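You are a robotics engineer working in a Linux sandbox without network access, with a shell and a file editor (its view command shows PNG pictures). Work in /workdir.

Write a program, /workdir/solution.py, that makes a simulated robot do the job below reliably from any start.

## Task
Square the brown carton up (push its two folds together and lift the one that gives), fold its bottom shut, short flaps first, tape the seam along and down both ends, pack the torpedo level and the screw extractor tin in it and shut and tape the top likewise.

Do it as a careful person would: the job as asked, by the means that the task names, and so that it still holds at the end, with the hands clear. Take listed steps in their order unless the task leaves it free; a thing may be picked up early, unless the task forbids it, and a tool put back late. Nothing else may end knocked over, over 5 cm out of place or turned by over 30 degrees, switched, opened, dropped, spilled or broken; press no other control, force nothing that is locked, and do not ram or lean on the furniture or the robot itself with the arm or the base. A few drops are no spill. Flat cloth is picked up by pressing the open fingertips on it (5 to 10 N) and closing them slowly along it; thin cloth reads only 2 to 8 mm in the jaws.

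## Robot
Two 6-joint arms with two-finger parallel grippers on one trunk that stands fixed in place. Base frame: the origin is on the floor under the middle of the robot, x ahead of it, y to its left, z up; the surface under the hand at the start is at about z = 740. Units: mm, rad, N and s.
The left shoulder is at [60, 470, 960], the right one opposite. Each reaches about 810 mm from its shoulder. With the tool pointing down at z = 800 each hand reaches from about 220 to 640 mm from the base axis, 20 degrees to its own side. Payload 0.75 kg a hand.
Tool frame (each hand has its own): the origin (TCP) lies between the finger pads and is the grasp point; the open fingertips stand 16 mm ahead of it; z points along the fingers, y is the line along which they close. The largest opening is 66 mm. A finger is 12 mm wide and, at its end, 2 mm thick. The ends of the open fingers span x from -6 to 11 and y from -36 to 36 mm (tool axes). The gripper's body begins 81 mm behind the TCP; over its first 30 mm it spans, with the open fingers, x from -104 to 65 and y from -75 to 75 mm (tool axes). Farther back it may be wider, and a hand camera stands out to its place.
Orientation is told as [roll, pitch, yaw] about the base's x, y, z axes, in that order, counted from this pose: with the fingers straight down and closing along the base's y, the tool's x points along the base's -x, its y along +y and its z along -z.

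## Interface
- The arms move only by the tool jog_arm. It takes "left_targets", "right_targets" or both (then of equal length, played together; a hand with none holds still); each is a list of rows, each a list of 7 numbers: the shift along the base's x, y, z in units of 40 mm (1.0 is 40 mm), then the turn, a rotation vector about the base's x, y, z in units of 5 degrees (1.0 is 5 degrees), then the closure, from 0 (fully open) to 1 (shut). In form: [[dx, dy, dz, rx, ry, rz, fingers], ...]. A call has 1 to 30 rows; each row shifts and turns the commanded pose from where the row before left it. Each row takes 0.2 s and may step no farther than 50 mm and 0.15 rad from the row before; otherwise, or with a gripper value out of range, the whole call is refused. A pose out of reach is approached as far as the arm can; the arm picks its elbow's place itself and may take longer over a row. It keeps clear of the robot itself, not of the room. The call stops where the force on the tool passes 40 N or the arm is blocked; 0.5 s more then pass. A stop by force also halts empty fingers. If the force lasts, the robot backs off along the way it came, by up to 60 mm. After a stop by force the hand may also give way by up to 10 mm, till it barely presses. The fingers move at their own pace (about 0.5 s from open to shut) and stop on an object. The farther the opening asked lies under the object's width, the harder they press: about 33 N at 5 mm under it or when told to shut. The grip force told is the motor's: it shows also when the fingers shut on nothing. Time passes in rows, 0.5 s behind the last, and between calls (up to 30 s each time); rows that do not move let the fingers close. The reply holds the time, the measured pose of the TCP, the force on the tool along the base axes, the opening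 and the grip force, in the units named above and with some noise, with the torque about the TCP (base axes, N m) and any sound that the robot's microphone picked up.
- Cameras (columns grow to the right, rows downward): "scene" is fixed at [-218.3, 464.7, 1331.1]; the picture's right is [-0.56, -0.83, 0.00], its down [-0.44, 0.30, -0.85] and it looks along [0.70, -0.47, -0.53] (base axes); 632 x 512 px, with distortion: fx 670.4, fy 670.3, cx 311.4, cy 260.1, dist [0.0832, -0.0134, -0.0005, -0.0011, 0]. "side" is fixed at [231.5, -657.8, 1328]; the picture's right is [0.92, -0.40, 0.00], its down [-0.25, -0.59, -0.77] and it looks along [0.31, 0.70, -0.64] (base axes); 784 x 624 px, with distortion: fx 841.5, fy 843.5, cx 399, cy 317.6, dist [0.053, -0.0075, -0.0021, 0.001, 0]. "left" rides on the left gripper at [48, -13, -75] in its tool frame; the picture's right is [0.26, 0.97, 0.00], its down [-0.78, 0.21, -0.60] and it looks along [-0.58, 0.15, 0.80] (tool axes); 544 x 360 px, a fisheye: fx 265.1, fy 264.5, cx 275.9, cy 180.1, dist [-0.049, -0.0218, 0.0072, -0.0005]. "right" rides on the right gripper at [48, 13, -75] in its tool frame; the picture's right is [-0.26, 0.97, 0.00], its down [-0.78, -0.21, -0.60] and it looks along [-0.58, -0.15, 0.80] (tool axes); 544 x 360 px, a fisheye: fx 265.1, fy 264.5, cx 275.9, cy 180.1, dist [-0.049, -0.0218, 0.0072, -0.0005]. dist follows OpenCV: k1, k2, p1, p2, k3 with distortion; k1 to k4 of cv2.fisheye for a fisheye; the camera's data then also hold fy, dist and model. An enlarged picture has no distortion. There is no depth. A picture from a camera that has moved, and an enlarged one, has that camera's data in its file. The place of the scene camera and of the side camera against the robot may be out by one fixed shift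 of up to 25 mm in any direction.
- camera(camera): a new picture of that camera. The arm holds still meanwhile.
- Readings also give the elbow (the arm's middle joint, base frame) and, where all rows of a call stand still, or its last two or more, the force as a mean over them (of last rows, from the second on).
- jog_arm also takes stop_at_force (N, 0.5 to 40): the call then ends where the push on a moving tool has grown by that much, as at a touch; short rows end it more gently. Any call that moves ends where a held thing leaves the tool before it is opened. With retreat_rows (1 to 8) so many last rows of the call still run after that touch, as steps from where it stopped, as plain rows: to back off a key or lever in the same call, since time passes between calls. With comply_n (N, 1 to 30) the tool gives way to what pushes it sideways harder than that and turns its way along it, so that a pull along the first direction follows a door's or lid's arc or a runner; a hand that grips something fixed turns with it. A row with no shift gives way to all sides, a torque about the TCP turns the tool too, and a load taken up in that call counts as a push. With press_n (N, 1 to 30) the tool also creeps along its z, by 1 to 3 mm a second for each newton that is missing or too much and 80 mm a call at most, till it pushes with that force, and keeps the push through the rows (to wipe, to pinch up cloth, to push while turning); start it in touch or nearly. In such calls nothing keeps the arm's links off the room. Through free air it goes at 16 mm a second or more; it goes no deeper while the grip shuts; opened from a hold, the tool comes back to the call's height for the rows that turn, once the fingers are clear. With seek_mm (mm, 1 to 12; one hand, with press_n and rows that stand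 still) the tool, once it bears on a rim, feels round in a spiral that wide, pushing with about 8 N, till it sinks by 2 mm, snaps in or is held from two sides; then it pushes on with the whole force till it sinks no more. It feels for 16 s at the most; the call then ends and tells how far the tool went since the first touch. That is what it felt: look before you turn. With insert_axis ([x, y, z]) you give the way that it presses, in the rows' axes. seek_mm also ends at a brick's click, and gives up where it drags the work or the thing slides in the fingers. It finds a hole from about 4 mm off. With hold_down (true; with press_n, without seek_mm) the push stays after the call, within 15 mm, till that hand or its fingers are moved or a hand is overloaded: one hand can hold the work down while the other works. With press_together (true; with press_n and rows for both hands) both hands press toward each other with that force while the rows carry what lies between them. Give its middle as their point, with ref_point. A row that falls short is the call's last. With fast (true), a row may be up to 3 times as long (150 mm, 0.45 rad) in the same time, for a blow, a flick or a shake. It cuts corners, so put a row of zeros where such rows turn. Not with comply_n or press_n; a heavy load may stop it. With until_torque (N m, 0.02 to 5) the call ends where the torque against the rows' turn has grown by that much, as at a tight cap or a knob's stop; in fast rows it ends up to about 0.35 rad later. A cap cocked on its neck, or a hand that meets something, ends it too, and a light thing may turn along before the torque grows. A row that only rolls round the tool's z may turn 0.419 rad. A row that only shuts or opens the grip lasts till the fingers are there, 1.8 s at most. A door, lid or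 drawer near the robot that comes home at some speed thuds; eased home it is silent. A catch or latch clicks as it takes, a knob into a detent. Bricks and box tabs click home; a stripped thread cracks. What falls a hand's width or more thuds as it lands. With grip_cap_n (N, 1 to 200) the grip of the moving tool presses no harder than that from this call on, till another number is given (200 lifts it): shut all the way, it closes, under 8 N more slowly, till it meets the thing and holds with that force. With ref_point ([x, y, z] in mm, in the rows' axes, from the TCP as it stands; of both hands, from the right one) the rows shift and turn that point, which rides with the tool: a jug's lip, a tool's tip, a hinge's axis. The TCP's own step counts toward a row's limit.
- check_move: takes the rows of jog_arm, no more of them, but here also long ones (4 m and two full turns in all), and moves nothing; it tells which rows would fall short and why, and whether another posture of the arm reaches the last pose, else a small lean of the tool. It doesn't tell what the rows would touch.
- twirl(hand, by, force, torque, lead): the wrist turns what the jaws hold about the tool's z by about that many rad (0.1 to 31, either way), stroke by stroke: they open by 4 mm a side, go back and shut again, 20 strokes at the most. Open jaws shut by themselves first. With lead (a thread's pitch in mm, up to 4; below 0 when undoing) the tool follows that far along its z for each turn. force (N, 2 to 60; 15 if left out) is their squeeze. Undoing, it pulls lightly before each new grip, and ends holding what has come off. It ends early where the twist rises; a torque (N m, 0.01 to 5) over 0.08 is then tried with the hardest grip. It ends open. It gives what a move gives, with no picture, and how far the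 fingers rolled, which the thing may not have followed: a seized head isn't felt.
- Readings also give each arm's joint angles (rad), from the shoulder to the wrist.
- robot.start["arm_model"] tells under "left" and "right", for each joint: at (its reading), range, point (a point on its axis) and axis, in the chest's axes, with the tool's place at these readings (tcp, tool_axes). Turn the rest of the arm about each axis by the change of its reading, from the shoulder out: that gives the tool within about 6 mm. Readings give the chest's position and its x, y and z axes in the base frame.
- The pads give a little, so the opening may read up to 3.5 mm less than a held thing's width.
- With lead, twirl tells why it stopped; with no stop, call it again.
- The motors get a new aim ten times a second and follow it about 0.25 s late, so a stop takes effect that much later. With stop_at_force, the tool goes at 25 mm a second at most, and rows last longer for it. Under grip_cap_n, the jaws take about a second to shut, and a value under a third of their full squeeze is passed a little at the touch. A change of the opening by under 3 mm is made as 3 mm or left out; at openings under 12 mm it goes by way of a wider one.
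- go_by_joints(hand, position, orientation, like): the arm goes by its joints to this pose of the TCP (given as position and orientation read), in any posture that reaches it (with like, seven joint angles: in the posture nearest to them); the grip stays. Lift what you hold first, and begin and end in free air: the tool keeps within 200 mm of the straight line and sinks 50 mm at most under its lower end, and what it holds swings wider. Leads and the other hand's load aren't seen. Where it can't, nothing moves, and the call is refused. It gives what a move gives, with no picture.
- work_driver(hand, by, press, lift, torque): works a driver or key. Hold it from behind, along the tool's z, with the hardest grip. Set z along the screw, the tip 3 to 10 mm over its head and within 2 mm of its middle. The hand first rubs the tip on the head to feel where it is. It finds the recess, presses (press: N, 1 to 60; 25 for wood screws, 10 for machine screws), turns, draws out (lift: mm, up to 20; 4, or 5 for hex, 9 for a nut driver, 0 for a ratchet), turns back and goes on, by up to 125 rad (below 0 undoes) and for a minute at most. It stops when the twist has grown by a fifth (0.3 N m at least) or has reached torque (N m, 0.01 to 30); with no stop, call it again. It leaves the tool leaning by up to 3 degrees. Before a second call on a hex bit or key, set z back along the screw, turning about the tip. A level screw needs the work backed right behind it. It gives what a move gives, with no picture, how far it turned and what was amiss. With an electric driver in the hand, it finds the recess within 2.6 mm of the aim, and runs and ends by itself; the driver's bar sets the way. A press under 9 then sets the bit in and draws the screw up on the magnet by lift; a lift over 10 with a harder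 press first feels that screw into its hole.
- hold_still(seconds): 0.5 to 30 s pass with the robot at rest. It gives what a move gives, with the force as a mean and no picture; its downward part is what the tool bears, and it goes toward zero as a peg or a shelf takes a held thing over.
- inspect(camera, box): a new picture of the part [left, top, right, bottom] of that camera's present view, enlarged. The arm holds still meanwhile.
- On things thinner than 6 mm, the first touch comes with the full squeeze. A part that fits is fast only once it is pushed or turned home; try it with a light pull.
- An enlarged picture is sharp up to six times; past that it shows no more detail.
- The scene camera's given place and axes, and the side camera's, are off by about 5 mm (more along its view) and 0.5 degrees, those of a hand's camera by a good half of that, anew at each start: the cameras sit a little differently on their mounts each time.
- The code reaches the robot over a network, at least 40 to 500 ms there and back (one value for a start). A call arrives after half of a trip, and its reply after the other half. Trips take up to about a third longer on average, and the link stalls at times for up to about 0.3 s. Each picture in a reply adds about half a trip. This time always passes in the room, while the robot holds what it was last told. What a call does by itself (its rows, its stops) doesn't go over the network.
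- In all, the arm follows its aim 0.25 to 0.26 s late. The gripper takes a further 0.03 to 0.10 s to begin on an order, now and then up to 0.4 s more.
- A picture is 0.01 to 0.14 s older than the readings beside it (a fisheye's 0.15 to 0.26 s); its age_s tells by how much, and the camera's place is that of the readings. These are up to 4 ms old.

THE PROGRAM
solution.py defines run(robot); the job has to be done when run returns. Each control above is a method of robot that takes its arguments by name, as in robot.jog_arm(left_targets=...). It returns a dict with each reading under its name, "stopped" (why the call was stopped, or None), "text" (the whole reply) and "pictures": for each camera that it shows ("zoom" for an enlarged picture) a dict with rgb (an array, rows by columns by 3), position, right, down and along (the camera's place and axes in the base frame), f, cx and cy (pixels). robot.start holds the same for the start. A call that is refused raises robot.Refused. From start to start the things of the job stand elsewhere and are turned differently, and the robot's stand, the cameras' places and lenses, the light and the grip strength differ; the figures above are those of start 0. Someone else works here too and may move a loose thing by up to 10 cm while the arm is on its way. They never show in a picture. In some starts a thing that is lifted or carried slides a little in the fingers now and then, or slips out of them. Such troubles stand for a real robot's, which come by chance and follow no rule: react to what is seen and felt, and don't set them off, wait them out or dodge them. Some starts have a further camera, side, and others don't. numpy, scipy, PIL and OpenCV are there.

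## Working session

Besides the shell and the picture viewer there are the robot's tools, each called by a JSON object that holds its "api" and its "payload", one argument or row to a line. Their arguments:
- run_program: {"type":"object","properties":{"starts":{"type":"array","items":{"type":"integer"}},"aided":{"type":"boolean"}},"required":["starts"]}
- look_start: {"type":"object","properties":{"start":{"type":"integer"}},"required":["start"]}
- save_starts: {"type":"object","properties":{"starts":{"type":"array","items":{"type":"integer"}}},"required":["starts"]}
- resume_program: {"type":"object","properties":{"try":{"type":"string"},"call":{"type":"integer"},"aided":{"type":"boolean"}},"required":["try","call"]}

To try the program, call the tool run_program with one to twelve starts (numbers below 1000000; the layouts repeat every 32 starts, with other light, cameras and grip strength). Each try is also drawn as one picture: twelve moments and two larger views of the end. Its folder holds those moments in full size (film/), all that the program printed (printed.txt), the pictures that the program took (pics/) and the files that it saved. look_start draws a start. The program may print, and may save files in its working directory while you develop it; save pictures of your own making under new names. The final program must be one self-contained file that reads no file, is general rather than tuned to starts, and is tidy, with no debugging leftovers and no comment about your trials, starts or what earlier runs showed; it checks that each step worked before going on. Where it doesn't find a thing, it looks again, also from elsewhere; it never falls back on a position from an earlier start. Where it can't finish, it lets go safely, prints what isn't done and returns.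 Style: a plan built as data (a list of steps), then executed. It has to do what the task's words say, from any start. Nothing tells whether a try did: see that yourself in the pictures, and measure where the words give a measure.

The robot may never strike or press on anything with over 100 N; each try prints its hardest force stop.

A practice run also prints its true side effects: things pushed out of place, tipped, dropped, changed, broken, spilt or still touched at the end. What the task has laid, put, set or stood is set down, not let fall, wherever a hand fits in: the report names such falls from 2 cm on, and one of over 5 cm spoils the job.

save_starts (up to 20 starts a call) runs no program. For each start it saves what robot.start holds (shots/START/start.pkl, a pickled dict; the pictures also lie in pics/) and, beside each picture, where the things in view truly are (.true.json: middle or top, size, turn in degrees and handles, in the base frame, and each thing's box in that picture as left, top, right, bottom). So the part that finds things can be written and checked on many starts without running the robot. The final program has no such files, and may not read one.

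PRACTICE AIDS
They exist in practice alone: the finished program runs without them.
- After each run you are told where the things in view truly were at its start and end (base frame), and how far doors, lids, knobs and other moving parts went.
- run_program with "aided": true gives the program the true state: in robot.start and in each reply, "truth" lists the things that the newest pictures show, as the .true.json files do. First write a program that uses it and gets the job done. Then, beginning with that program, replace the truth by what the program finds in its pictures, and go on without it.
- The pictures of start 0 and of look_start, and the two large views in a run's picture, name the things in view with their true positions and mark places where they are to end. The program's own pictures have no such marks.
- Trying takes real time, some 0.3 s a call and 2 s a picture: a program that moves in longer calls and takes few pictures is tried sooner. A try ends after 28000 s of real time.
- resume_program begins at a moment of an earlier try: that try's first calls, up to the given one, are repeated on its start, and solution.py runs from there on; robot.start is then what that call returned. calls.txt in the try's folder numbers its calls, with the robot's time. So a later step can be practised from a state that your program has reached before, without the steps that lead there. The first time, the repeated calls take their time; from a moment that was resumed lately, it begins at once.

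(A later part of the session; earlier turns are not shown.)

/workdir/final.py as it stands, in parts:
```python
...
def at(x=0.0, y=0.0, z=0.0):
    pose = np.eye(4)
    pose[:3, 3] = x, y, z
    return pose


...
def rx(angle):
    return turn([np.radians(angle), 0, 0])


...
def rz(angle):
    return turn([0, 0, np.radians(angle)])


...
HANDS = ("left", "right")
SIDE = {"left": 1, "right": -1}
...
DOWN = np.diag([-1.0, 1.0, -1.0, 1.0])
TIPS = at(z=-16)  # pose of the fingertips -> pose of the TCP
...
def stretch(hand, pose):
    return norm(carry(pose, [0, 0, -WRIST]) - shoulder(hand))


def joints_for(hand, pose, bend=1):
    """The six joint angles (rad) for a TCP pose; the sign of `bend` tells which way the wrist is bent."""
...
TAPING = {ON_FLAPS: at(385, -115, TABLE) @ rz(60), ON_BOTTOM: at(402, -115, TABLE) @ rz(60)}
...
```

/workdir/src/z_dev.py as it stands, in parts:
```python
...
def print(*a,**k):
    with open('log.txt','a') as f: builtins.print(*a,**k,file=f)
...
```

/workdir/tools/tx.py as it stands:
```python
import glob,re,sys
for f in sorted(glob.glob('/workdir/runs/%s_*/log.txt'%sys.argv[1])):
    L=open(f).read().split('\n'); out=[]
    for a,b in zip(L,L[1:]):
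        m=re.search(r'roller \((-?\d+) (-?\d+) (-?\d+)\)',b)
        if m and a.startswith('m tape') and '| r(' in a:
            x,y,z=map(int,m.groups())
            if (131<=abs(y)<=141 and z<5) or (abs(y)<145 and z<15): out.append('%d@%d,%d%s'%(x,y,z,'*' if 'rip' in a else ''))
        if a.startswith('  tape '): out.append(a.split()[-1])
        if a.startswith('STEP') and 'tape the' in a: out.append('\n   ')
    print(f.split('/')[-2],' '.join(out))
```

```bash
cd /workdir && grep -l "left the tool" runs/*/log.txt | while read f; do echo "== $f"; grep "left the tool" $f | grep "^m " | cut -c1-150; done; echo; for r in 077_start3 079_start19 079_start10; do echo == $r; grep -E -A1 "^m tape:(20|39|42)" runs/$r/log.txt | grep -o "inhand [^r]*"; done
```

```text
== runs/042_start19/log.txt
== runs/050_start19/log.txt
== runs/058_start19/log.txt
== runs/066_start0/log.txt
m short_flaps:17 #104 | r(407 -142 890) e(7 -11 -3) F(0 1 1) w25 TEXT stopped in row 3 (right hand): the held thing left the tool; the commanded pose 
m short_flaps:17 #122 | r(429 -144 899) e(9 -9 5) F(4 2 1) w24 TEXT stopped in row 3 (right hand): the held thing left the tool; the commanded pose is
m short_flaps:17 #140 | r(452 -148 898) e(7 -10 5) F(3 1 2) w25 TEXT stopped in row 3 (right hand): the held thing left the tool; the commanded pose i
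== runs/066_start23/log.txt
m short_flaps:17 #150 | r(405 -141 891) e(5 -9 -2) F(-5 -2 1) w26 TEXT stopped in row 2 (right hand): the held thing left the tool; the commanded pose
m short_flaps:17 #167 | r(425 -147 897) e(8 -10 3) F(-5 -4 -1) w23 TEXT stopped in row 2 (right hand): the held thing left the tool; the commanded pos
== runs/066_start26/log.txt
m short_flaps:17 #126 | r(407 -141 888) e(7 -9 -5) F(5 4 2) w24 TEXT stopped in row 2 (right hand): the held thing left the tool; the commanded pose i
m short_flaps:17 #143 | r(423 -147 895) e(7 -10 2) F(4 4 3) w24 TEXT stopped in row 2 (right hand): the held thing left the tool; the commanded pose i
m short_flaps:17 #161 | r(446 -154 896) e(6 -10 3) F(4 2 1) w24 TEXT stopped in row 3 (right hand): the held thing left the tool; the commanded pose i
== runs/067_start0/log.txt
m short_flaps:17 #104 | r(405 -141 891) e(5 -10 -3) F(5 3 4) w24 TEXT stopped in row 3 (right hand): the held thing left the tool; the commanded pose 
m short_flaps:17 #121 | r(425 -146 898) e(9 -10 5) F(4 2 1) w24 TEXT stopped in row 3 (right hand): the held thing left the tool; the commanded pose i
== runs/068_start0/log.txt
m short_flaps:18 #104 | r(405 -141 891) e(5 -9 -3) F(1 1 2) w26 TEXT stopped in row 3 (right hand): the held thing left the tool; the commanded pose i
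== runs/071_start2/log.txt
m short_flaps:18 #118 | r(404 -140 890) e(4 -8 -3) F(0 1 0) w25 TEXT stopped in row 3 (right hand): the held thing left the tool; the commanded pose i
m short_flaps:18 #296 | r(392 -126 807) e(6 -10 -3) F(2 0 0) w18 TEXT stopped in row 3 (right hand): the held thing left the tool; the commanded pose 
== runs/071_start4/log.txt
m short_flaps:18 #116 | r(405 -140 890) e(5 -9 -3) F(5 3 2) w23 TEXT stopped in row 1 (right hand): the held thing left the tool; the commanded pose i
m short_flaps:18 #341 | r(390 -125 808) e(2 -8 -2) F(2 2 2) w24 TEXT stopped in row 1 (right hand): the held thing left the tool; the commanded pose i
== runs/071_start5/log.txt
m fetch_gun:4 #317 | r(498 -592 840) e(0 0 -3) F(0 0 1) w0 TEXT stopped in row 7 (right hand): the held thing left the tool; the commanded pose is now
== runs/071_start6/log.txt
m short_flaps:18 #129 | r(406 -140 890) e(6 -9 -3) F(5 4 1) w24 TEXT stopped in row 1 (right hand): the held thing left the tool; the commanded pose i
m short_flaps:18 #364 | r(392 -125 808) e(4 -7 -2) F(4 2 2) w25 TEXT stopped in row 2 (right hand): the held thing left the tool; the commanded pose i
== runs/072_start14/log.txt
m tape:24 #376 | r(562 -566 949) e(-17 -166 -380)(8 45 -17) F(-2 2 -1) w0 TEXT stopped in row 5 (right hand): the held thing left the tool; the comman
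== runs/072_start16/log.txt
m short_flaps:18 #122 | r(404 -141 889) e(4 -10 -4) F(-3 -2 -1) w24 TEXT stopped in row 1 (right hand): the held thing left the tool; the commanded po
m short_flaps:18 #374 | r(391 -126 808) e(6 -8 -3) F(-1 -2 0) w24 TEXT stopped in row 2 (right hand): the held thing left the tool; the commanded pose
== runs/072_start4/log.txt
m short_flaps:18 #118 | r(403 -141 890) e(3 -10 -3) F(4 4 2) w24 TEXT stopped in row 3 (right hand): the held thing left the tool; the commanded pose 
m short_flaps:18 #373 | r(393 -126 809) e(5 -8 -1) F(2 1 1) w23 TEXT stopped in row 2 (right hand): the held thing left the tool; the commanded pose i
== runs/072_start8/log.txt
m short_flaps:18 #119 | r(405 -140 892) e(5 -9 -1) F(4 3 2) w24 TEXT stopped in row 2 (right hand): the held thing left the tool; the commanded pose i
== runs/072_start9/log.txt
m short_flaps:18 #125 | r(405 -141 890) e(5 -9 -3) F(5 4 3) w26 TEXT stopped in row 3 (right hand): the held thing left the tool; the commanded pose i
m short_flaps:18 #308 | r(389 -123 808) e(3 -7 -2) F(3 1 3) w26 TEXT stopped in row 3 (right hand): the held thing left the tool; the commanded pose i
== runs/077_start10/log.txt
m short_flaps:18 #116 | r(402 -140 889) e(2 -8 -4) F(-3 -4 -3) w26 TEXT stopped in row 3 (right hand): the held thing left the tool; the commanded pos
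== runs/077_start23/log.txt
m short_flaps:18 #115 | r(404 -142 886) e(4 -11 -7) F(-6 -5 -2) w23 TEXT stopped in row 2 (right hand): the held thing left the tool; the commanded po
== runs/077_start26/log.txt
m short_flaps:18 #119 | r(404 -140 889) e(4 -9 -4) F(6 3 3) w24 TEXT stopped in row 1 (right hand): the held thing left the tool; the commanded pose i
== runs/077_start27/log.txt
m short_flaps:18 #130 | r(403 -141 890) e(3 -10 -3) F(5 4 1) w24 TEXT stopped in row 2 (right hand): the held thing left the tool; the commanded pose 
m lay_gun_down:1/put_back:4 #233 | r(483 -590 899) e(13 5 56)(-3 -7 1) F(-2 2 1) w0 TEXT heard: thud TEXT stopped in row 15 (right hand): the held thi
== runs/077_start3/log.txt
m let_go:17/put_back:4 #215 | r(508 -584 913) e(38 11 70)(-4 -9 3) F(2 0 2) w0 TEXT heard: thud TEXT stopped in row 15 (right hand): the held thing le
== runs/077_start5/log.txt
m short_flaps:18 #102 | r(403 -140 889) e(3 -9 -4) F(4 3 3) w24 TEXT stopped in row 2 (right hand): the held thing left the tool; the commanded pose i
m pack:8 #491 | l(538 407 847) e(4 0 -126) F(1 1 0) w0 TEXT stopped in row 5 (left hand): the held thing left the tool; the commanded pose is now the 
== runs/078_start27/log.txt
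m lay_gun_down:1/put_back:9 #241 | r(539 -574 934) e(0 -1 7) F(0 1 0) w0 TEXT heard: thud TEXT stopped in row 3 (right hand): the held thing left the 
== runs/079_start0/log.txt
m short_flaps:18 #109 | r(407 -141 892) e(7 -9 -1) F(5 3 4) w24 TEXT stopped in row 2 (right hand): the held thing left the tool; the commanded pose i
== runs/079_start10/log.txt
m short_flaps:18 #124 | r(404 -139 890) e(4 -7 -4) F(-3 -3 -2) w26 TEXT stopped in row 3 (right hand): the held thing left the tool; the commanded pos
== runs/079_start19/log.txt
m park:7/bring:3 #43 | l(530 188 800) e(-10 -147 -9)(1 1 63) F(12 -6 0) w0 TEXT stopped in row 6 (left hand): the held thing left the tool; the comman
m park:7/bring:3 #62 | l(529 199 802) e(-11 -136 -7)(0 1 59) F(10 -6 1) w0 TEXT stopped in row 7 (left hand): the held thing left the tool; the comman
m short_flaps:18 #140 | r(404 -142 888) e(4 -10 -5) F(-1 -1 0) w24 TEXT stopped in row 2 (right hand): the held thing left the tool; the commanded pos
m short_flaps:18 #338 | r(392 -125 807) e(4 -9 -4) F(0 0 1) w23 TEXT stopped in row 1 (right hand): the held thing left the tool; the commanded pose i
== runs/079_start23/log.txt
m short_flaps:18 #113 | r(406 -142 891) e(6 -11 -3) F(-4 -6 -2) w18 TEXT stopped in row 2 (right hand): the held thing left the tool; the commanded po
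== runs/079_start24/log.txt
m short_flaps:18 #112 | r(404 -139 891) e(4 -8 -3) F(4 3 2) w26 TEXT stopped in row 3 (right hand): the held thing left the tool; the commanded pose i
== runs/084_start0/log.txt
m short_flaps:18 #103 | r(405 -141 891) e(5 -9 -2) F(4 3 4) w24 TEXT stopped in row 1 (right hand): the held thing left the tool; the commanded pose i
m short_flaps:18 #282 | r(392 -127 809) e(5 -9 -1) F(2 1 2) w25 TEXT stopped in row 3 (right hand): the held thing left the tool; the commanded pose i
== runs/084_start12/log.txt
m short_flaps:18 #292 | r(390 -127 808) e(4 -9 -2) F(3 3 1) w24 TEXT stopped in row 2 (right hand): the held thing left the tool; the commanded pose i
== runs/084_start21/log.txt
m park:5/bring:2 #45 | l(546 204 797) e(6 -9 -7) F(-6 2 -2) w0 TEXT stopped in row 8 (left hand): the held thing left the tool; the commanded pose is 
m short_flaps:18 #394 | r(392 -125 807) e(6 -9 -3) F(0 0 1) w23 TEXT stopped in row 3 (right hand): the held thing left the tool; the commanded pose i
== runs/084_start26/log.txt
m short_flaps:18 #119 | r(407 -141 889) e(7 -9 -4) F(5 3 3) w24 TEXT stopped in row 2 (right hand): the held thing left the tool; the commanded pose i
m short_flaps:18 #297 | r(391 -124 807) e(7 -7 -3) F(1 0 2) w24 TEXT stopped in row 2 (right hand): the held thing left the tool; the commanded pose i
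== runs/084_start27/log.txt
m short_flaps:18 #175 | r(404 -138 891) e(4 -7 -3) F(4 4 3) w26 TEXT stopped in row 3 (right hand): the held thing left the tool; the commanded pose i
== runs/084_start3/log.txt
m park:7/bring:2 #54 | l(403 297 808) e(-137 -108 -1)(-1 0 35) F(0 2 -1) w0 TEXT stopped in row 7 (left hand): the held thing left the tool; the comma
== runs/084_start30/log.txt
m short_flaps:18 #319 | r(388 -127 807) e(4 -9 -3) F(-2 -3 1) w24 TEXT stopped in row 2 (right hand): the held thing left the tool; the commanded pose
== runs/084_start7/log.txt
m lay_gun_down:2/put_back:4 #176 | r(532 -574 960) e(62 21 117)(-6 -15 6) F(-3 1 -1) w0 TEXT heard: thud TEXT stopped in row 13 (right hand): the held
m lay_gun_down:2/put_back:4 #366 | r(557 -550 1018) e(87 45 175)(-8 -21 9) F(-3 2 -1) w0 TEXT heard: thud TEXT stopped in row 11 (right hand): the hel

== 077_start3
inhand (3 0 24)(0 -7 0) 
== 079_start19
inhand (6 1 -15)(1 4 0) 
inhand (4 -19 -11)(-3 4 -4) 
inhand (5 -18 -11)(-3 4 -4) 
inhand (4 -9 1)(-1 1 -2) 
inhand (4 -9 1)(-2 1 -2) 
== 079_start10
inhand (-5 0 49)(2 -14 0) 
inhand (-17 -19 67)(1 -20 -6) 
inhand (-16 -18 67)(2 -20 -6) 
inhand (-16 -19 66)(0 -19 -7) 
inhand (-15 -18 66)(0 -19 -6) 
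```

```bash
cd /workdir && python3 tools/tx.py 079 2>&1 | cut -c1-250 | head -50; grep -hE "^m tape:(2[3-8]) " runs/084_start{27,7,5}/log.txt | cut -c1-130
```

```text
079_start0 
    1@-135,-75 9@-133,-26* -4@-108,14 -1@-96,11* -4@19,11* -3@135,-2* -3@144,-9 -1@136,-30* 4@138,-75* #.########## ############ ### ###
079_start10 
    5@-135,-68 15@-135,-18* 4@-87,11* -1@28,11* -7@139,-7* -8@138,-26* -11@138,-70* .########### ####.####### ### ### 
    1@-136,-34* -4@-99,10 -4@-91,10* -8@28,11* -8@125,8* -18@138,-30* ############ ##...####### ### ###
079_start14 
    2@-142,-62 0@-137,-69 5@-137,-9* -3@-82,11* -6@28,11* -8@144,-5 -6@137,-25* -3@137,-68* .########### ####.####### ### ### 
    -3@-138,-25* -10@-89,10* -9@34,11* -9@137,-6 -11@138,-34* ############ ##.#.####### ### ###
079_start19 
    -2@-133,-73 9@-134,-15* -2@-107,14 -6@-90,12* -8@27,12* -3@139,-9* 0@137,-32* 3@136,-74* .########### ####.####### ### ### 
    4@-137,-25* -5@-96,10* -15@24,11* -8@136,-2* -4@138,-30* .########### ############ ### ###
079_start23 
    -2@-144,-64 -2@-136,-68 8@-136,-6* -2@-91,11* -2@26,11* -7@142,0* -2@137,-29* 1@137,-72* ..########## ############ ### ### 
    4@-135,-27* 3@-103,14 -1@-86,11* -7@30,10* -6@132,3* -12@138,-34* ############ ####.####### ### ..# 
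    11@-135,-24* 6@-94,10* -6@24,11* 1@135,4* 2@139,-33* ############ ####.####### ### ###
079_start24 
    -2@-136,-73 1@-136,-15* -6@-91,12* -7@28,12* -9@136,-1* -2@137,-29* -1@136,-72* ..########## ####.####### ### ### 
    -3@-137,-24* -11@-82,11* -10@29,11* -10@135,-2* -7@136,-32* ############ ###..####### ### ###
m tape:23 #226 | r(537 -166 1055) e(-14 15 -5)(-1 1 3) F(30 6 1) w23
m tape:24 #227 | r(535 -161 1120) e(-16 20 17)(1 -1 3) F(-15 -12 -15) w23 TEXT heard: rip
m tape:25 #228 | r(531 -156 1162) e(-20 25 20)(2 0 3) F(-24 -11 -20) w22 TEXT heard: rip
m tape:26 #229 | r(527 -164 1142) e(4 4 4) F(27 13 9) w22
m tape:27 #230 | r(521 -173 1124) e(-2 -6 0) F(8 4 12) w22 TEXT heard: rip
m tape:28 #231 | r(436 -129 1115) e(-7 0 -5) F(15 8 13) w23 TEXT heard: rip, rip
m tape:23 #404 | r(558 -180 959) e(-14 14 -20)(-1 2 3) F(27 4 -6) w24 TEXT heard: rip
m tape:24 #405 | r(559 -176 1009) e(-12 18 -12)(0 1 4) F(6 -3 -14) w24 TEXT heard: rip, snap, rip
m tape:25 #406 | r(560 -171 1055) e(-11 23 -6)(1 2 3) F(-6 -4 -10) w24 TEXT heard: rip
m tape:26 #407 | r(553 -186 1052) e(9 -6 -5) F(25 6 3) w22
m tape:27 #408 | r(545 -189 1031) e(0 -9 -12) F(8 -3 0) w24 TEXT heard: rip
m tape:28 #409 | r(491 -168 1013) e(24 -30 -25)(-7 -7 6) F(-4 -8 -4) w30 TEXT heard: snap TEXT stopped in row 12 (right hand): the
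m tape:23 #469 | r(555 -180 962) e(-12 12 -15)(-1 1 3) F(25 3 -5) w23 TEXT heard: rip
m tape:24 #470 | r(555 -174 1008) e(-11 18 -11)(0 1 4) F(8 -4 -14) w23 TEXT heard: rip, snap, rip
m tape:25 #471 | r(552 -164 1054) e(-14 28 -5)(1 2 2) F(-4 -3 -13) w22 TEXT heard: rip
m tape:26 #472 | r(544 -174 1045) e(5 3 -10) F(23 10 0) w22
m tape:27 #473 | r(537 -181 1041) e(-2 -4 0) F(16 6 14) w22 TEXT heard: rip
m tape:28 #474 | r(454 -133 1032) e(-8 1 -3) F(14 7 10) w22 TEXT heard: rip, rip
m tape:23 #154 | r(535 -168 1053) e(-14 13 -9)(-1 1 3) F(25 4 -2) w23
m tape:24 #155 | r(535 -163 1108) e(-14 18 4)(0 0 3) F(-10 -9 -12) w23 TEXT heard: rip, rip
m tape:25 #156 | r(529 -156 1157) e(-20 25 13)(2 1 3) F(-21 -8 -16) w22
m tape:26 #157 | r(525 -165 1137) e(4 2 -3) F(23 10 5) w22
m tape:27 #158 | r(517 -172 1127) e(-4 -4 1) F(15 6 18) w22 TEXT heard: rip
m tape:28 #159 | r(433 -128 1118) e(-9 1 -3) F(13 5 13) w22 TEXT heard: rip, rip
m tape:23 #344 | r(563 -170 958) e(-15 14 -18)(-1 1 4) F(20 3 -7) w24 TEXT heard: rip
m tape:24 #345 | r(564 -166 1005) e(-14 19 -13)(-1 1 4) F(5 -2 -13) w24 TEXT heard: rip, snap, rip
m tape:25 #346 | r(563 -158 1048) e(-15 27 -10)(1 3 2) F(0 0 -12) w22 TEXT heard: rip
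m tape:26 #347 | r(554 -169 1045) e(4 2 -9) F(22 7 0) w22
m tape:27 #348 | r(547 -174 1041) e(-3 -3 1) F(13 4 14) w22 TEXT heard: rip
m tape:28 #349 | r(462 -130 1032) e(-9 2 -3) F(13 4 10) w22 TEXT heard: rip, rip
m tape:23 #163 | r(535 -177 1047) e(-11 11 -13)(-1 1 3) F(29 4 0) w23
m tape:24 #164 | r(533 -173 1105) e(-13 15 3)(0 0 4) F(-17 -13 -17) w23 TEXT heard: rip
m tape:25 #165 | r(526 -164 1146) e(-20 24 4)(1 1 3) F(-9 -4 -16) w22 TEXT heard: rip WARN {'right beyond': 3}
m tape:26 #166 | r(523 -170 1130) e(4 4 -8) F(26 11 10) w22
m tape:27 #167 | r(517 -178 1127) e(-2 -4 3) F(12 5 15) w22 TEXT heard: rip
m tape:28 #168 | r(433 -135 1119) e(-6 0 0) F(14 6 16) w22 TEXT heard: rip, rip
m tape:23 #342 | r(552 -185 963) e(-16 16 -14)(-1 1 4) F(17 1 -8) w24 TEXT heard: rip
m tape:24 #343 | r(554 -181 1008) e(-13 20 -11)(0 1 4) F(4 -2 -15) w24 TEXT heard: rip, snap, rip
m tape:25 #344 | r(554 -177 1053) e(-14 24 -7)(1 3 3) F(-2 0 -12) w22 TEXT heard: rip
m tape:26 #345 | r(545 -185 1050) e(4 1 -6) F(20 6 -2) w22
m tape:27 #346 | r(537 -186 1043) e(-3 -1 2) F(10 2 12) w22 TEXT heard: rip
m tape:28 #347 | r(456 -143 1036) e(-7 1 -1) F(14 4 12) w22 TEXT heard: rip, rip
```

```bash
cd /workdir && for f in runs/0{79,84}_start*/log.txt; do echo "== $f"; awk '/^STEP (11|2[0-9]) tape/{printf "\n  %s:",$5} /^m tape:/ && /heard/{h=$0; sub(/.*heard: /,"",h); sub(/ WARN.*| TEXT.*/,"",h); gsub(/rip/,"r",h); gsub(/snap/,"S",h); gsub(/, /,"",h); split($2,a,":"); printf " %s=%s",a[2],h}' $f; echo; done | grep -v '^$'
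```

```text
== runs/079_start0/log.txt
  bottom: 24=r 25=r 27=r 28=rr 33=r 36=r 37=r 39=S
== runs/079_start10/log.txt
  bottom: 24=rr 27=r 28=rr 33=r 36=r 37=r 38=S
  top: 23=r 24=rSr 27=r 28=rr 33=r 36=r 38=S
== runs/079_start14/log.txt
  bottom: 24=r 25=r 27=r 28=rr 36=r 37=r 39=S
  top: 23=r 24=rSr 25=r 27=r 28=rr 36=r 37=rSr 39=S
== runs/079_start19/log.txt
  bottom: 24=r 27=r 28=rr 33=r 36=r 37=r 39=S
  top: 23=r 24=rSr 25=r 27=r 28=rr 33=r 36=r 37=rSr 39=S
== runs/079_start23/log.txt
  bottom: 24=r 25=r 27=r 28=rr 33=r 36=r 37=r 39=S
  top: 23=r 24=r 27=Sr 28=rr 33=r 36=r 38=S
  top: 23=r 24=rSr 25=r 27=r 28=rr 33=r 36=r 37=rSr 39=S
== runs/079_start24/log.txt
  bottom: 24=rr 27=r 28=rr 33=r 36=r 37=r 39=S
  top: 23=r 24=rSr 25=r 27=r 28=rr 33=r 36=r 37=rSr 39=S
== runs/084_start0/log.txt
  bottom: 24=r 25=r 27=r 28=rr 33=r 36=r 37=r 39=S
  top: 23=r 24=rSr 25=r 27=r 28=rr 33=r 36=r 37=rSr 39=S
== runs/084_start12/log.txt
  bottom: 24=rr 27=r 28=rr 30=r 33=r 36=r 37=r 39=S
  top: 23=r 24=rSr 25=r 27=r 28=rr 33=r 36=r 37=rSr 39=S
== runs/084_start17/log.txt
== runs/084_start21/log.txt
  bottom: 24=r 27=r 28=rr 36=r 39=S
  bottom: 27=r 28=rr 33=r 36=r 37=r 38=S
  top: 23=r 24=rSrr 27=r 28=rr 33=r 36=r 37=rSr 39=S
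== runs/084_start26/log.txt
  bottom: 24=rr 27=r 28=rr 29=r 33=r 36=r 37=r 39=S
  top: 23=r 24=rSrr 25=r 27=r 28=rr 33=r 36=r 37=rSr 38=S
== runs/084_start27/log.txt
  bottom: 24=r 25=r 27=r 28=rr 33=r 36=r 37=r 39=S
  top: 23=r 24=rSr 25=r 27=r 28=S
  top: 23=r 24=rSr 25=r 27=r 28=rr 33=r 36=r 37=rSr 39=S
== runs/084_start3/log.txt
  bottom: 24=r 27=r 28=rr 33=r 36=r 37=r 38=S
  top: 23=r 24=rSr 27=r 28=rrr 33=r 36=r 39=S
== runs/084_start30/log.txt
  bottom: 24=r 27=r 28=rr 33=r 36=r 37=r 39=S
  top: 23=r 24=rSr 25=r 27=r 28=rr 33=r 36=r 37=rSr 39=S
== runs/084_start5/log.txt
  bottom: 24=r 25=r 27=r 28=rr 33=r 36=r 37=r 39=S
  top: 23=r 24=rSr 25=r 27=r 28=rr 29=r 33=r 36=r 37=rSr 39=S
== runs/084_start7/log.txt
  bottom: 24=rr 27=r 28=rr 33=r 36=r 37=r 38=S
  top: 23=r 24=rSr 25=r 27=r 28=rr 33=r 36=r 37=rSr 39=S
```

```bash
cd /workdir && cat > /tmp/t.py <<'E'
import sys,re,glob; sys.path.insert(0,'.')
from final import *
np.set_printoptions(precision=0,suppress=True)
def f(hand, frame, x, z, dip, depth, slew):
    side=SIDE[hand]
    return frame @ at(x, side * (123.5 - depth), z) @ rz(-slew) @ rx(side * (dip - 90)) @ DOWN @ at(y=-side * 33) @ TIPS
for name,c,h in (('back',at(389,-101,740)@rz(67),183),('bot',TAPING[183],183),('top',TAPING[100],100),('topdrift',at(410,-110,740)@rz(65),100)):
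  rim=c@at(z=h)
  for z,d in ((80,-25),(30,-14),(-14,2)):
    for hand in HANDS: print(name,z,hand,[round(stretch(hand,f(hand,rim,0,z,66,d,s))) for s in (0,15,30,45,60,75,90)], np.degrees(joints_for(hand,f(hand,rim,0,z,66,d,45))))
for k in ('long_flaps:27','long_flaps:16','tape:31'):
  print(k)
  for fn in glob.glob('runs/084*/log.txt'):
    L=open(fn).read().split('\n')
    for i,l in enumerate(L):
        if l.startswith('m '+k+' '): print('   ',re.findall(r'F\([^)]*\)',l),re.findall(r'F\([^)]*\)',L[i+1]),end='')
  print()
E
python3 /tmp/t.py; grep -hE "^m swivel:(5|6|9|11|12)" runs/084_start{5,27}/log.txt | cut -c1-150
```

```text
back 80 left [569, 560, 554, 552, 553, 559, 567] [70. 27. 60. -1. 69. 92.]
back 80 right [645, 634, 620, 607, 593, 582, 572] [ 28.  52.  16.  25. 108.  15.]
back 30 left [555, 546, 540, 538, 540, 545, 555] [69. 29. 66. -0. 61. 91.]
back 30 right [621, 609, 595, 581, 567, 555, 546] [29. 42. 44. 24. 91.  8.]
back -14 left [551, 541, 536, 534, 536, 542, 552] [67. 33. 68.  0. 55. 89.]
back -14 right [599, 586, 572, 558, 544, 532, 522] [30. 39. 57. 24. 81.  5.]
bot 80 left [564, 556, 552, 552, 555, 562, 572] [68. 27. 60.  3. 69. 83.]
bot 80 right [617, 605, 592, 578, 566, 554, 546] [26. 35. 46. 24. 93. 13.]
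bot 30 left [551, 543, 539, 539, 542, 550, 560] [67. 30. 66.  3. 61. 81.]
bot 30 right [593, 580, 566, 552, 539, 528, 519] [27. 33. 60. 24. 83. 10.]
bot -14 left [548, 540, 536, 536, 540, 548, 559] [66. 34. 67.  4. 55. 80.]
bot -14 right [571, 558, 544, 530, 516, 505, 496] [28. 32. 69. 24. 74.  7.]
top 80 left [537, 529, 525, 525, 529, 537, 548] [66. 30. 71.  4. 55. 80.]
top 80 right [603, 590, 576, 562, 548, 536, 527] [25. 39. 55. 24. 82.  7.]
top 30 left [531, 523, 519, 520, 524, 532, 543] [66. 35. 73.  5. 48. 78.]
top 30 right [585, 571, 557, 542, 529, 517, 507] [26. 40. 64. 25. 73.  4.]
top -14 left [535, 527, 524, 524, 529, 537, 549] [65. 41. 72.  6. 44. 76.]
top -14 right [569, 555, 541, 526, 512, 500, 491] [27. 41. 71. 26. 65.  2.]
topdrift 80 left [546, 538, 532, 531, 534, 540, 550] [67. 31. 69.  1. 56. 87.]
topdrift 80 right [626, 613, 600, 585, 571, 559, 549] [26. 47. 41. 24. 89.  6.]
topdrift 30 left [540, 531, 526, 525, 528, 535, 545] [66. 36. 71.  2. 49. 85.]
topdrift 30 right [608, 595, 581, 566, 552, 539, 529] [27. 46. 53. 24. 79.  2.]
topdrift -14 left [544, 535, 530, 529, 532, 539, 550] [65. 41. 70.  3. 45. 84.]
topdrift -14 right [591, 578, 563, 549, 534, 521, 511] [28. 46. 62. 25. 71. -0.]
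long_flaps:27
    ['F(5 -1 11)'] ['F(6 -6 30)']    ['F(4 -5 8)'] ['F(4 -12 32)']    ['F(5 -4 10)'] ['F(5 -5 29)']    ['F(4 -2 10)'] ['F(8 -17 30)']    ['F(5 -4 10)'] ['F(-2 5 0)']    ['F(4 -4 10)'] ['F(7 -13 31)']    ['F(7 -6 11)'] ['F(8 -15 35)']    ['F(4 -2 10)'] ['F(8 -12 26)']    ['F(5 -5 11)'] ['F(7 -11 33)']    ['F(2 4 8)'] ['F(5 -8 29)']    ['F(6 -3 11)'] ['F(6 -6 29)']    ['F(5 -4 9)'] ['F(5 -7 29)']    ['F(6 -4 10)'] ['F(6 -3 29)']    ['F(4 -2 10)'] ['F(9 -16 30)']    ['F(4 -4 11)'] ['F(5 -8 27)']    ['F(5 -1 10)'] ['F(6 -6 28)']    ['F(4 -7 11)'] ['F(8 -20 31)']    ['F(3 -1 10)'] ['F(6 -5 31)']
long_flaps:16
    ['F(-1 -3 12)'] ['F(3 -10 31)']    ['F(0 -3 5)'] ['F(-1 -7 31)']    ['F(-4 9 3)'] ['F(1 -9 31)']
tape:31
    ['F(2 -2 7)'] ['F(5 -4 27)']    ['F(-14 12 4)'] ['F(3 -2 22)']    ['F(-1 3 7)'] ['F(9 -8 28)']    ['F(-13 13 5)'] ['F(13 -10 24)']    ['F(0 1 7)'] ['F(6 -5 25)']    ['F(-10 9 4)'] ['F(-1 0 21)']    ['F(2 -2 6)'] ['F(4 -4 26)']    ['F(-10 10 4)'] ['F(-3 4 20)']    ['F(3 -1 9)'] ['F(12 -9 30)']    ['F(-17 15 4)'] ['F(16 -14 24)']    ['F(2 -2 7)'] ['F(7 -6 26)']    ['F(-12 11 5)'] ['F(1 0 23)']    ['F(6 -2 7)'] ['F(-6 6 23)']    ['F(-11 10 3)'] ['F(9 -7 22)']    ['F(4 -2 6)'] ['F(9 -7 26)']    ['F(-6 6 5)'] ['F(-10 8 20)']    ['F(-13 12 4)'] ['F(12 -8 22)']    ['F(4 -1 6)'] ['F(3 -2 24)']    ['F(-13 12 3)'] ['F(7 -5 20)']
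m swivel:5 #122 | l(401 92 938) e(-5 2 1) F(2 0 6) w66 | r(402 -134 938) e(-3 -1 1) F(4 2 6) w66
m swivel:6/clamp:1 #123 | l(408 77 938) e(2 1 1) F(-11 14 0) w66 | r(406 -122 936) e(1 -2 -1) F(-12 -13 -2) w66
m swivel:6/clamp:2 #124 | l(409 77 938) e(3 1 1) F(-2 17 6) w66 | r(409 -121 936) e(4 -2 -1) F(-10 -24 -1) w66
m swivel:9 #125 | l(367 41 937) e(2 2 -3) F(8 -1 3) w66 | r(433 -147 937) e(1 -2 -3) F(-11 -20 -3) w66
m swivel:9 #126 | l(329 -9 938) e(0 0 -2) F(-15 27 -2) w66 | r(458 -162 937) e(3 -3 -3) F(-8 -20 -4) w66
m swivel:9 #127 | l(301 -68 938) e(1 -2 -2) F(-15 26 -2) w66 | r(473 -167 936) e(4 -3 -4) F(-9 -20 -4) w66
m swivel:11 #128 | l(300 -68 935) e(0 -2 -2) F(-7 -7 10) w66 | r(473 -167 935) e(4 -3 -2) F(34 2 13) w66
m swivel:12 #129 | l(291 -60 931) e(2 1 -6) F(6 -19 1) w66 | r(481 -168 935) e(1 2 -2) F(-25 -13 -4) w66
m swivel:5 #203 | l(283 -49 943) e(-2 3 6) F(0 -2 5) w66 | r(486 -147 938) e(-2 1 1) F(-24 -13 -5) w65 WARN {'right beyond': 3}
m swivel:6/clamp:1 #204 | l(295 -61 941) e(-2 -2 4) F(-8 18 -1) w66 | r(476 -149 938) e(4 -4 1) F(-20 -15 -5) w65
m swivel:6/clamp:2 #205 | l(296 -61 940) e(-1 -3 3) F(-16 17 2) w66 | r(476 -149 937) e(3 -4 0) F(30 4 11) w66
m swivel:9 #206 | l(319 0 940) e(0 -3 0) F(-2 -8 2) w66 | r(452 -149 937) e(2 -6 -3) F(29 1 3) w66
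m swivel:9 #207 | l(352 52 940) e(3 -2 0) F(3 -2 -2) w66 | r(422 -135 936) e(2 -6 -4) F(21 -2 1) w66
m swivel:9 #208 | l(388 92 944) e(3 -1 4) F(-10 20 -2) w66 | r(385 -106 937) e(0 -3 -3) F(15 -1 -1) w66
m swivel:11 #209 | l(387 93 941) e(2 1 4) F(3 9 6) w66 | r(384 -104 937) e(-1 -1 0) F(13 -2 6) w66
m swivel:12 #210 | l(385 105 935) e(0 0 -2) F(11 -10 -1) w66 | r(383 -116 935) e(-2 -1 -2) F(11 12 -2) w65
m swivel:5 #301 | l(386 105 855) e(-5 0 1) F(2 -1 6) w66 | r(389 -122 853) e(-2 -2 -1) F(3 2 6) w66
m swivel:6/clamp:1 #302 | l(393 91 854) e(2 1 0) F(-10 13 2) w66 | r(392 -107 854) e(1 -2 0) F(-13 -13 2) w66
m swivel:6/clamp:2 #303 | l(393 91 853) e(3 0 -1) F(-10 24 1) w66 | r(393 -106 853) e(2 -1 -1) F(-6 -21 2) w66
m swivel:9 #304 | l(366 51 854) e(5 2 -4) F(-10 24 0) w66 | r(429 -137 853) e(1 -2 -4) F(-11 -22 0) w66
m swivel:9 #305 | l(339 -3 854) e(3 1 -3) F(-17 28 0) w66 | r(464 -158 853) e(3 -4 -4) F(-9 -22 0) w66
m swivel:9 #306 | l(320 -65 854) e(3 1 -3) F(-17 28 2) w66 | r(491 -168 854) e(5 -4 -3) F(-11 -20 0) w66
m swivel:11 #307 | l(320 -66 854) e(3 1 0) F(-8 2 10) w66 | r(491 -168 854) e(5 -4 0) F(28 1 10) w66
m swivel:12 #308 | l(312 -58 844) e(5 3 -10) F(6 -17 -3) w66 | r(498 -170 851) e(1 0 -3) F(-23 -12 0) w66
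m swivel:5 #185 | l(402 97 941) e(-2 4 4) F(3 -1 5) w66 | r(401 -135 940) e(-4 -3 2) F(3 0 6) w66
m swivel:6/clamp:1 #186 | l(403 81 937) e(-1 3 0) F(-12 14 0) w66 | r(406 -120 935) e(2 -2 -2) F(-12 -13 2) w66
m swivel:6/clamp:2 #187 | l(405 80 936) e(1 2 -1) F(-13 28 -2) w66 | r(410 -119 935) e(6 -2 -2) F(-12 -25 -4) w66
m swivel:9 #188 | l(365 42 936) e(1 1 -4) F(9 -2 2) w66 | r(435 -145 936) e(4 -2 -4) F(-10 -22 -3) w66
m swivel:9 #189 | l(326 -10 938) e(-2 -2 -2) F(-18 28 -4) w66 | r(459 -160 936) e(4 -2 -4) F(-9 -20 -3) w66
m swivel:9 #190 | l(300 -66 938) e(0 0 -3) F(-17 28 -3) w66 | r(473 -165 936) e(4 -1 -4) F(-11 -19 -5) w66
m swivel:11 #191 | l(300 -67 937) e(0 -1 0) F(-6 -6 14) w66 | r(473 -165 936) e(4 -1 -1) F(20 -3 11) w66
m swivel:12 #192 | l(292 -60 928) e(2 0 -9) F(8 -21 1) w66 | r(483 -169 935) e(3 0 -2) F(-24 -12 -4) w66
m swivel:5 #266 | l(285 -44 946) e(-1 5 9) F(0 -4 6) w66 | r(490 -137 939) e(-3 1 2) F(-8 -5 -1) w65 WARN {'right beyond': 4}
m swivel:6/clamp:1 #267 | l(295 -57 937) e(-4 -2 0) F(-10 23 -1) w66 | r(482 -137 936) e(4 -4 -1) F(-16 -12 -2) w65
m swivel:6/clamp:2 #268 | l(295 -58 936) e(-3 -3 -1) F(-21 27 -4) w66 | r(482 -137 936) e(3 -4 -1) F(3 -13 2) w66
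m swivel:9 #269 | l(319 1 935) e(-1 -4 -5) F(0 -12 1) w66 | r(455 -144 935) e(2 -6 -5) F(29 3 3) w66
m swivel:9 #270 | l(351 51 935) e(1 -4 -5) F(7 -3 -3) w66 | r(424 -134 935) e(2 -7 -5) F(22 -1 0) w66
m swivel:9 #271 | l(385 92 939) e(0 -1 -1) F(-13 25 -3) w66 | r(386 -107 935) e(1 -4 -5) F(15 -1 -1) w66
m swivel:11 #272 | l(386 92 939) e(1 0 1) F(-1 13 6) w66 | r(386 -106 935) e(1 -4 -2) F(13 -1 6) w66
m swivel:12 #273 | l(385 103 935) e(0 -2 -2) F(12 -12 -2) w66 | r(384 -117 934) e(-1 -2 -3) F(12 11 -2) w65
m swivel:5 #364 | l(388 107 856) e(-1 1 2) F(2 -1 5) w66 | r(390 -118 856) e(-5 0 2) F(-1 0 5) w66
m swivel:6/clamp:1 #365 | l(391 94 852) e(1 2 -2) F(-14 16 3) w66 | r(397 -105 853) e(1 -1 -1) F(-12 -16 6) w66
m swivel:6/clamp:2 #366 | l(393 94 852) e(3 2 -2) F(-14 28 1) w66 | r(400 -104 853) e(4 0 -1) F(-6 -21 2) w66
m swivel:9 #367 | l(364 50 853) e(3 2 -4) F(-14 25 0) w66 | r(435 -135 854) e(4 -1 -3) F(-10 -21 -2) w66
m swivel:9 #368 | l(337 -6 853) e(2 -1 -4) F(-19 29 0) w66 | r(468 -156 853) e(6 -3 -4) F(-9 -20 -1) w66
m swivel:9 #369 | l(318 -67 853) e(0 -1 -4) F(-20 30 2) w66 | r(491 -166 854) e(5 -2 -4) F(-10 -18 -1) w66
m swivel:11 #370 | l(317 -68 852) e(0 -2 -2) F(-8 3 10) w66 | r(492 -166 853) e(5 -2 -1) F(3 -11 7) w66
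m swivel:12 #371 | l(310 -58 844) e(3 2 -10) F(8 -21 -2) w66 | r(501 -169 851) e(4 1 -3) F(-19 -10 0) w66
m swivel:5 #431 | l(254 -6 860) e(0 2 6) F(1 -4 5) w66 | r(427 -150 862) e(-3 -4 8) F(4 2 4) w65
m swivel:6/clamp:1 #432 | l(263 -17 853) e(-2 -1 -1) F(-6 18 3) w66 | r(421 -140 854) e(2 -2 0) F(-13 -13 4) w65
m swivel:6/clamp:2 #433 | l(264 -19 853) e(-1 -2 -1) F(-16 23 2) w66 | r(422 -138 853) e(3 -1 -1) F(6 -13 4) w66
m swivel:9 #434 | l(278 -35 853) e(-4 -2 -4) F(-18 26 0) w66 | r(442 -147 854) e(0 0 -3) F(-6 -18 -2) w66
m swivel:9 #435 | l(296 -51 853) e(-4 -2 -4) F(-20 28 1) w66 | r(465 -155 853) e(1 1 -4) F(-8 -16 -1) w66
m swivel:9 #436 | l(313 -68 853) e(-4 -2 -4) F(-21 28 0) w66 | r(488 -162 854) e(1 2 -4) F(-11 -17 2) w66
m swivel:11 #437 | l(313 -68 853) e(-4 -2 -1) F(-10 -2 14) w66 | r(488 -162 853) e(1 2 -1) F(20 -2 8) w66
m swivel:12 #438 | l(310 -59 848) e(4 1 -6) F(9 -19 -1) w66 | r(499 -168 850) e(2 2 -4) F(-8 -4 2) w65
```

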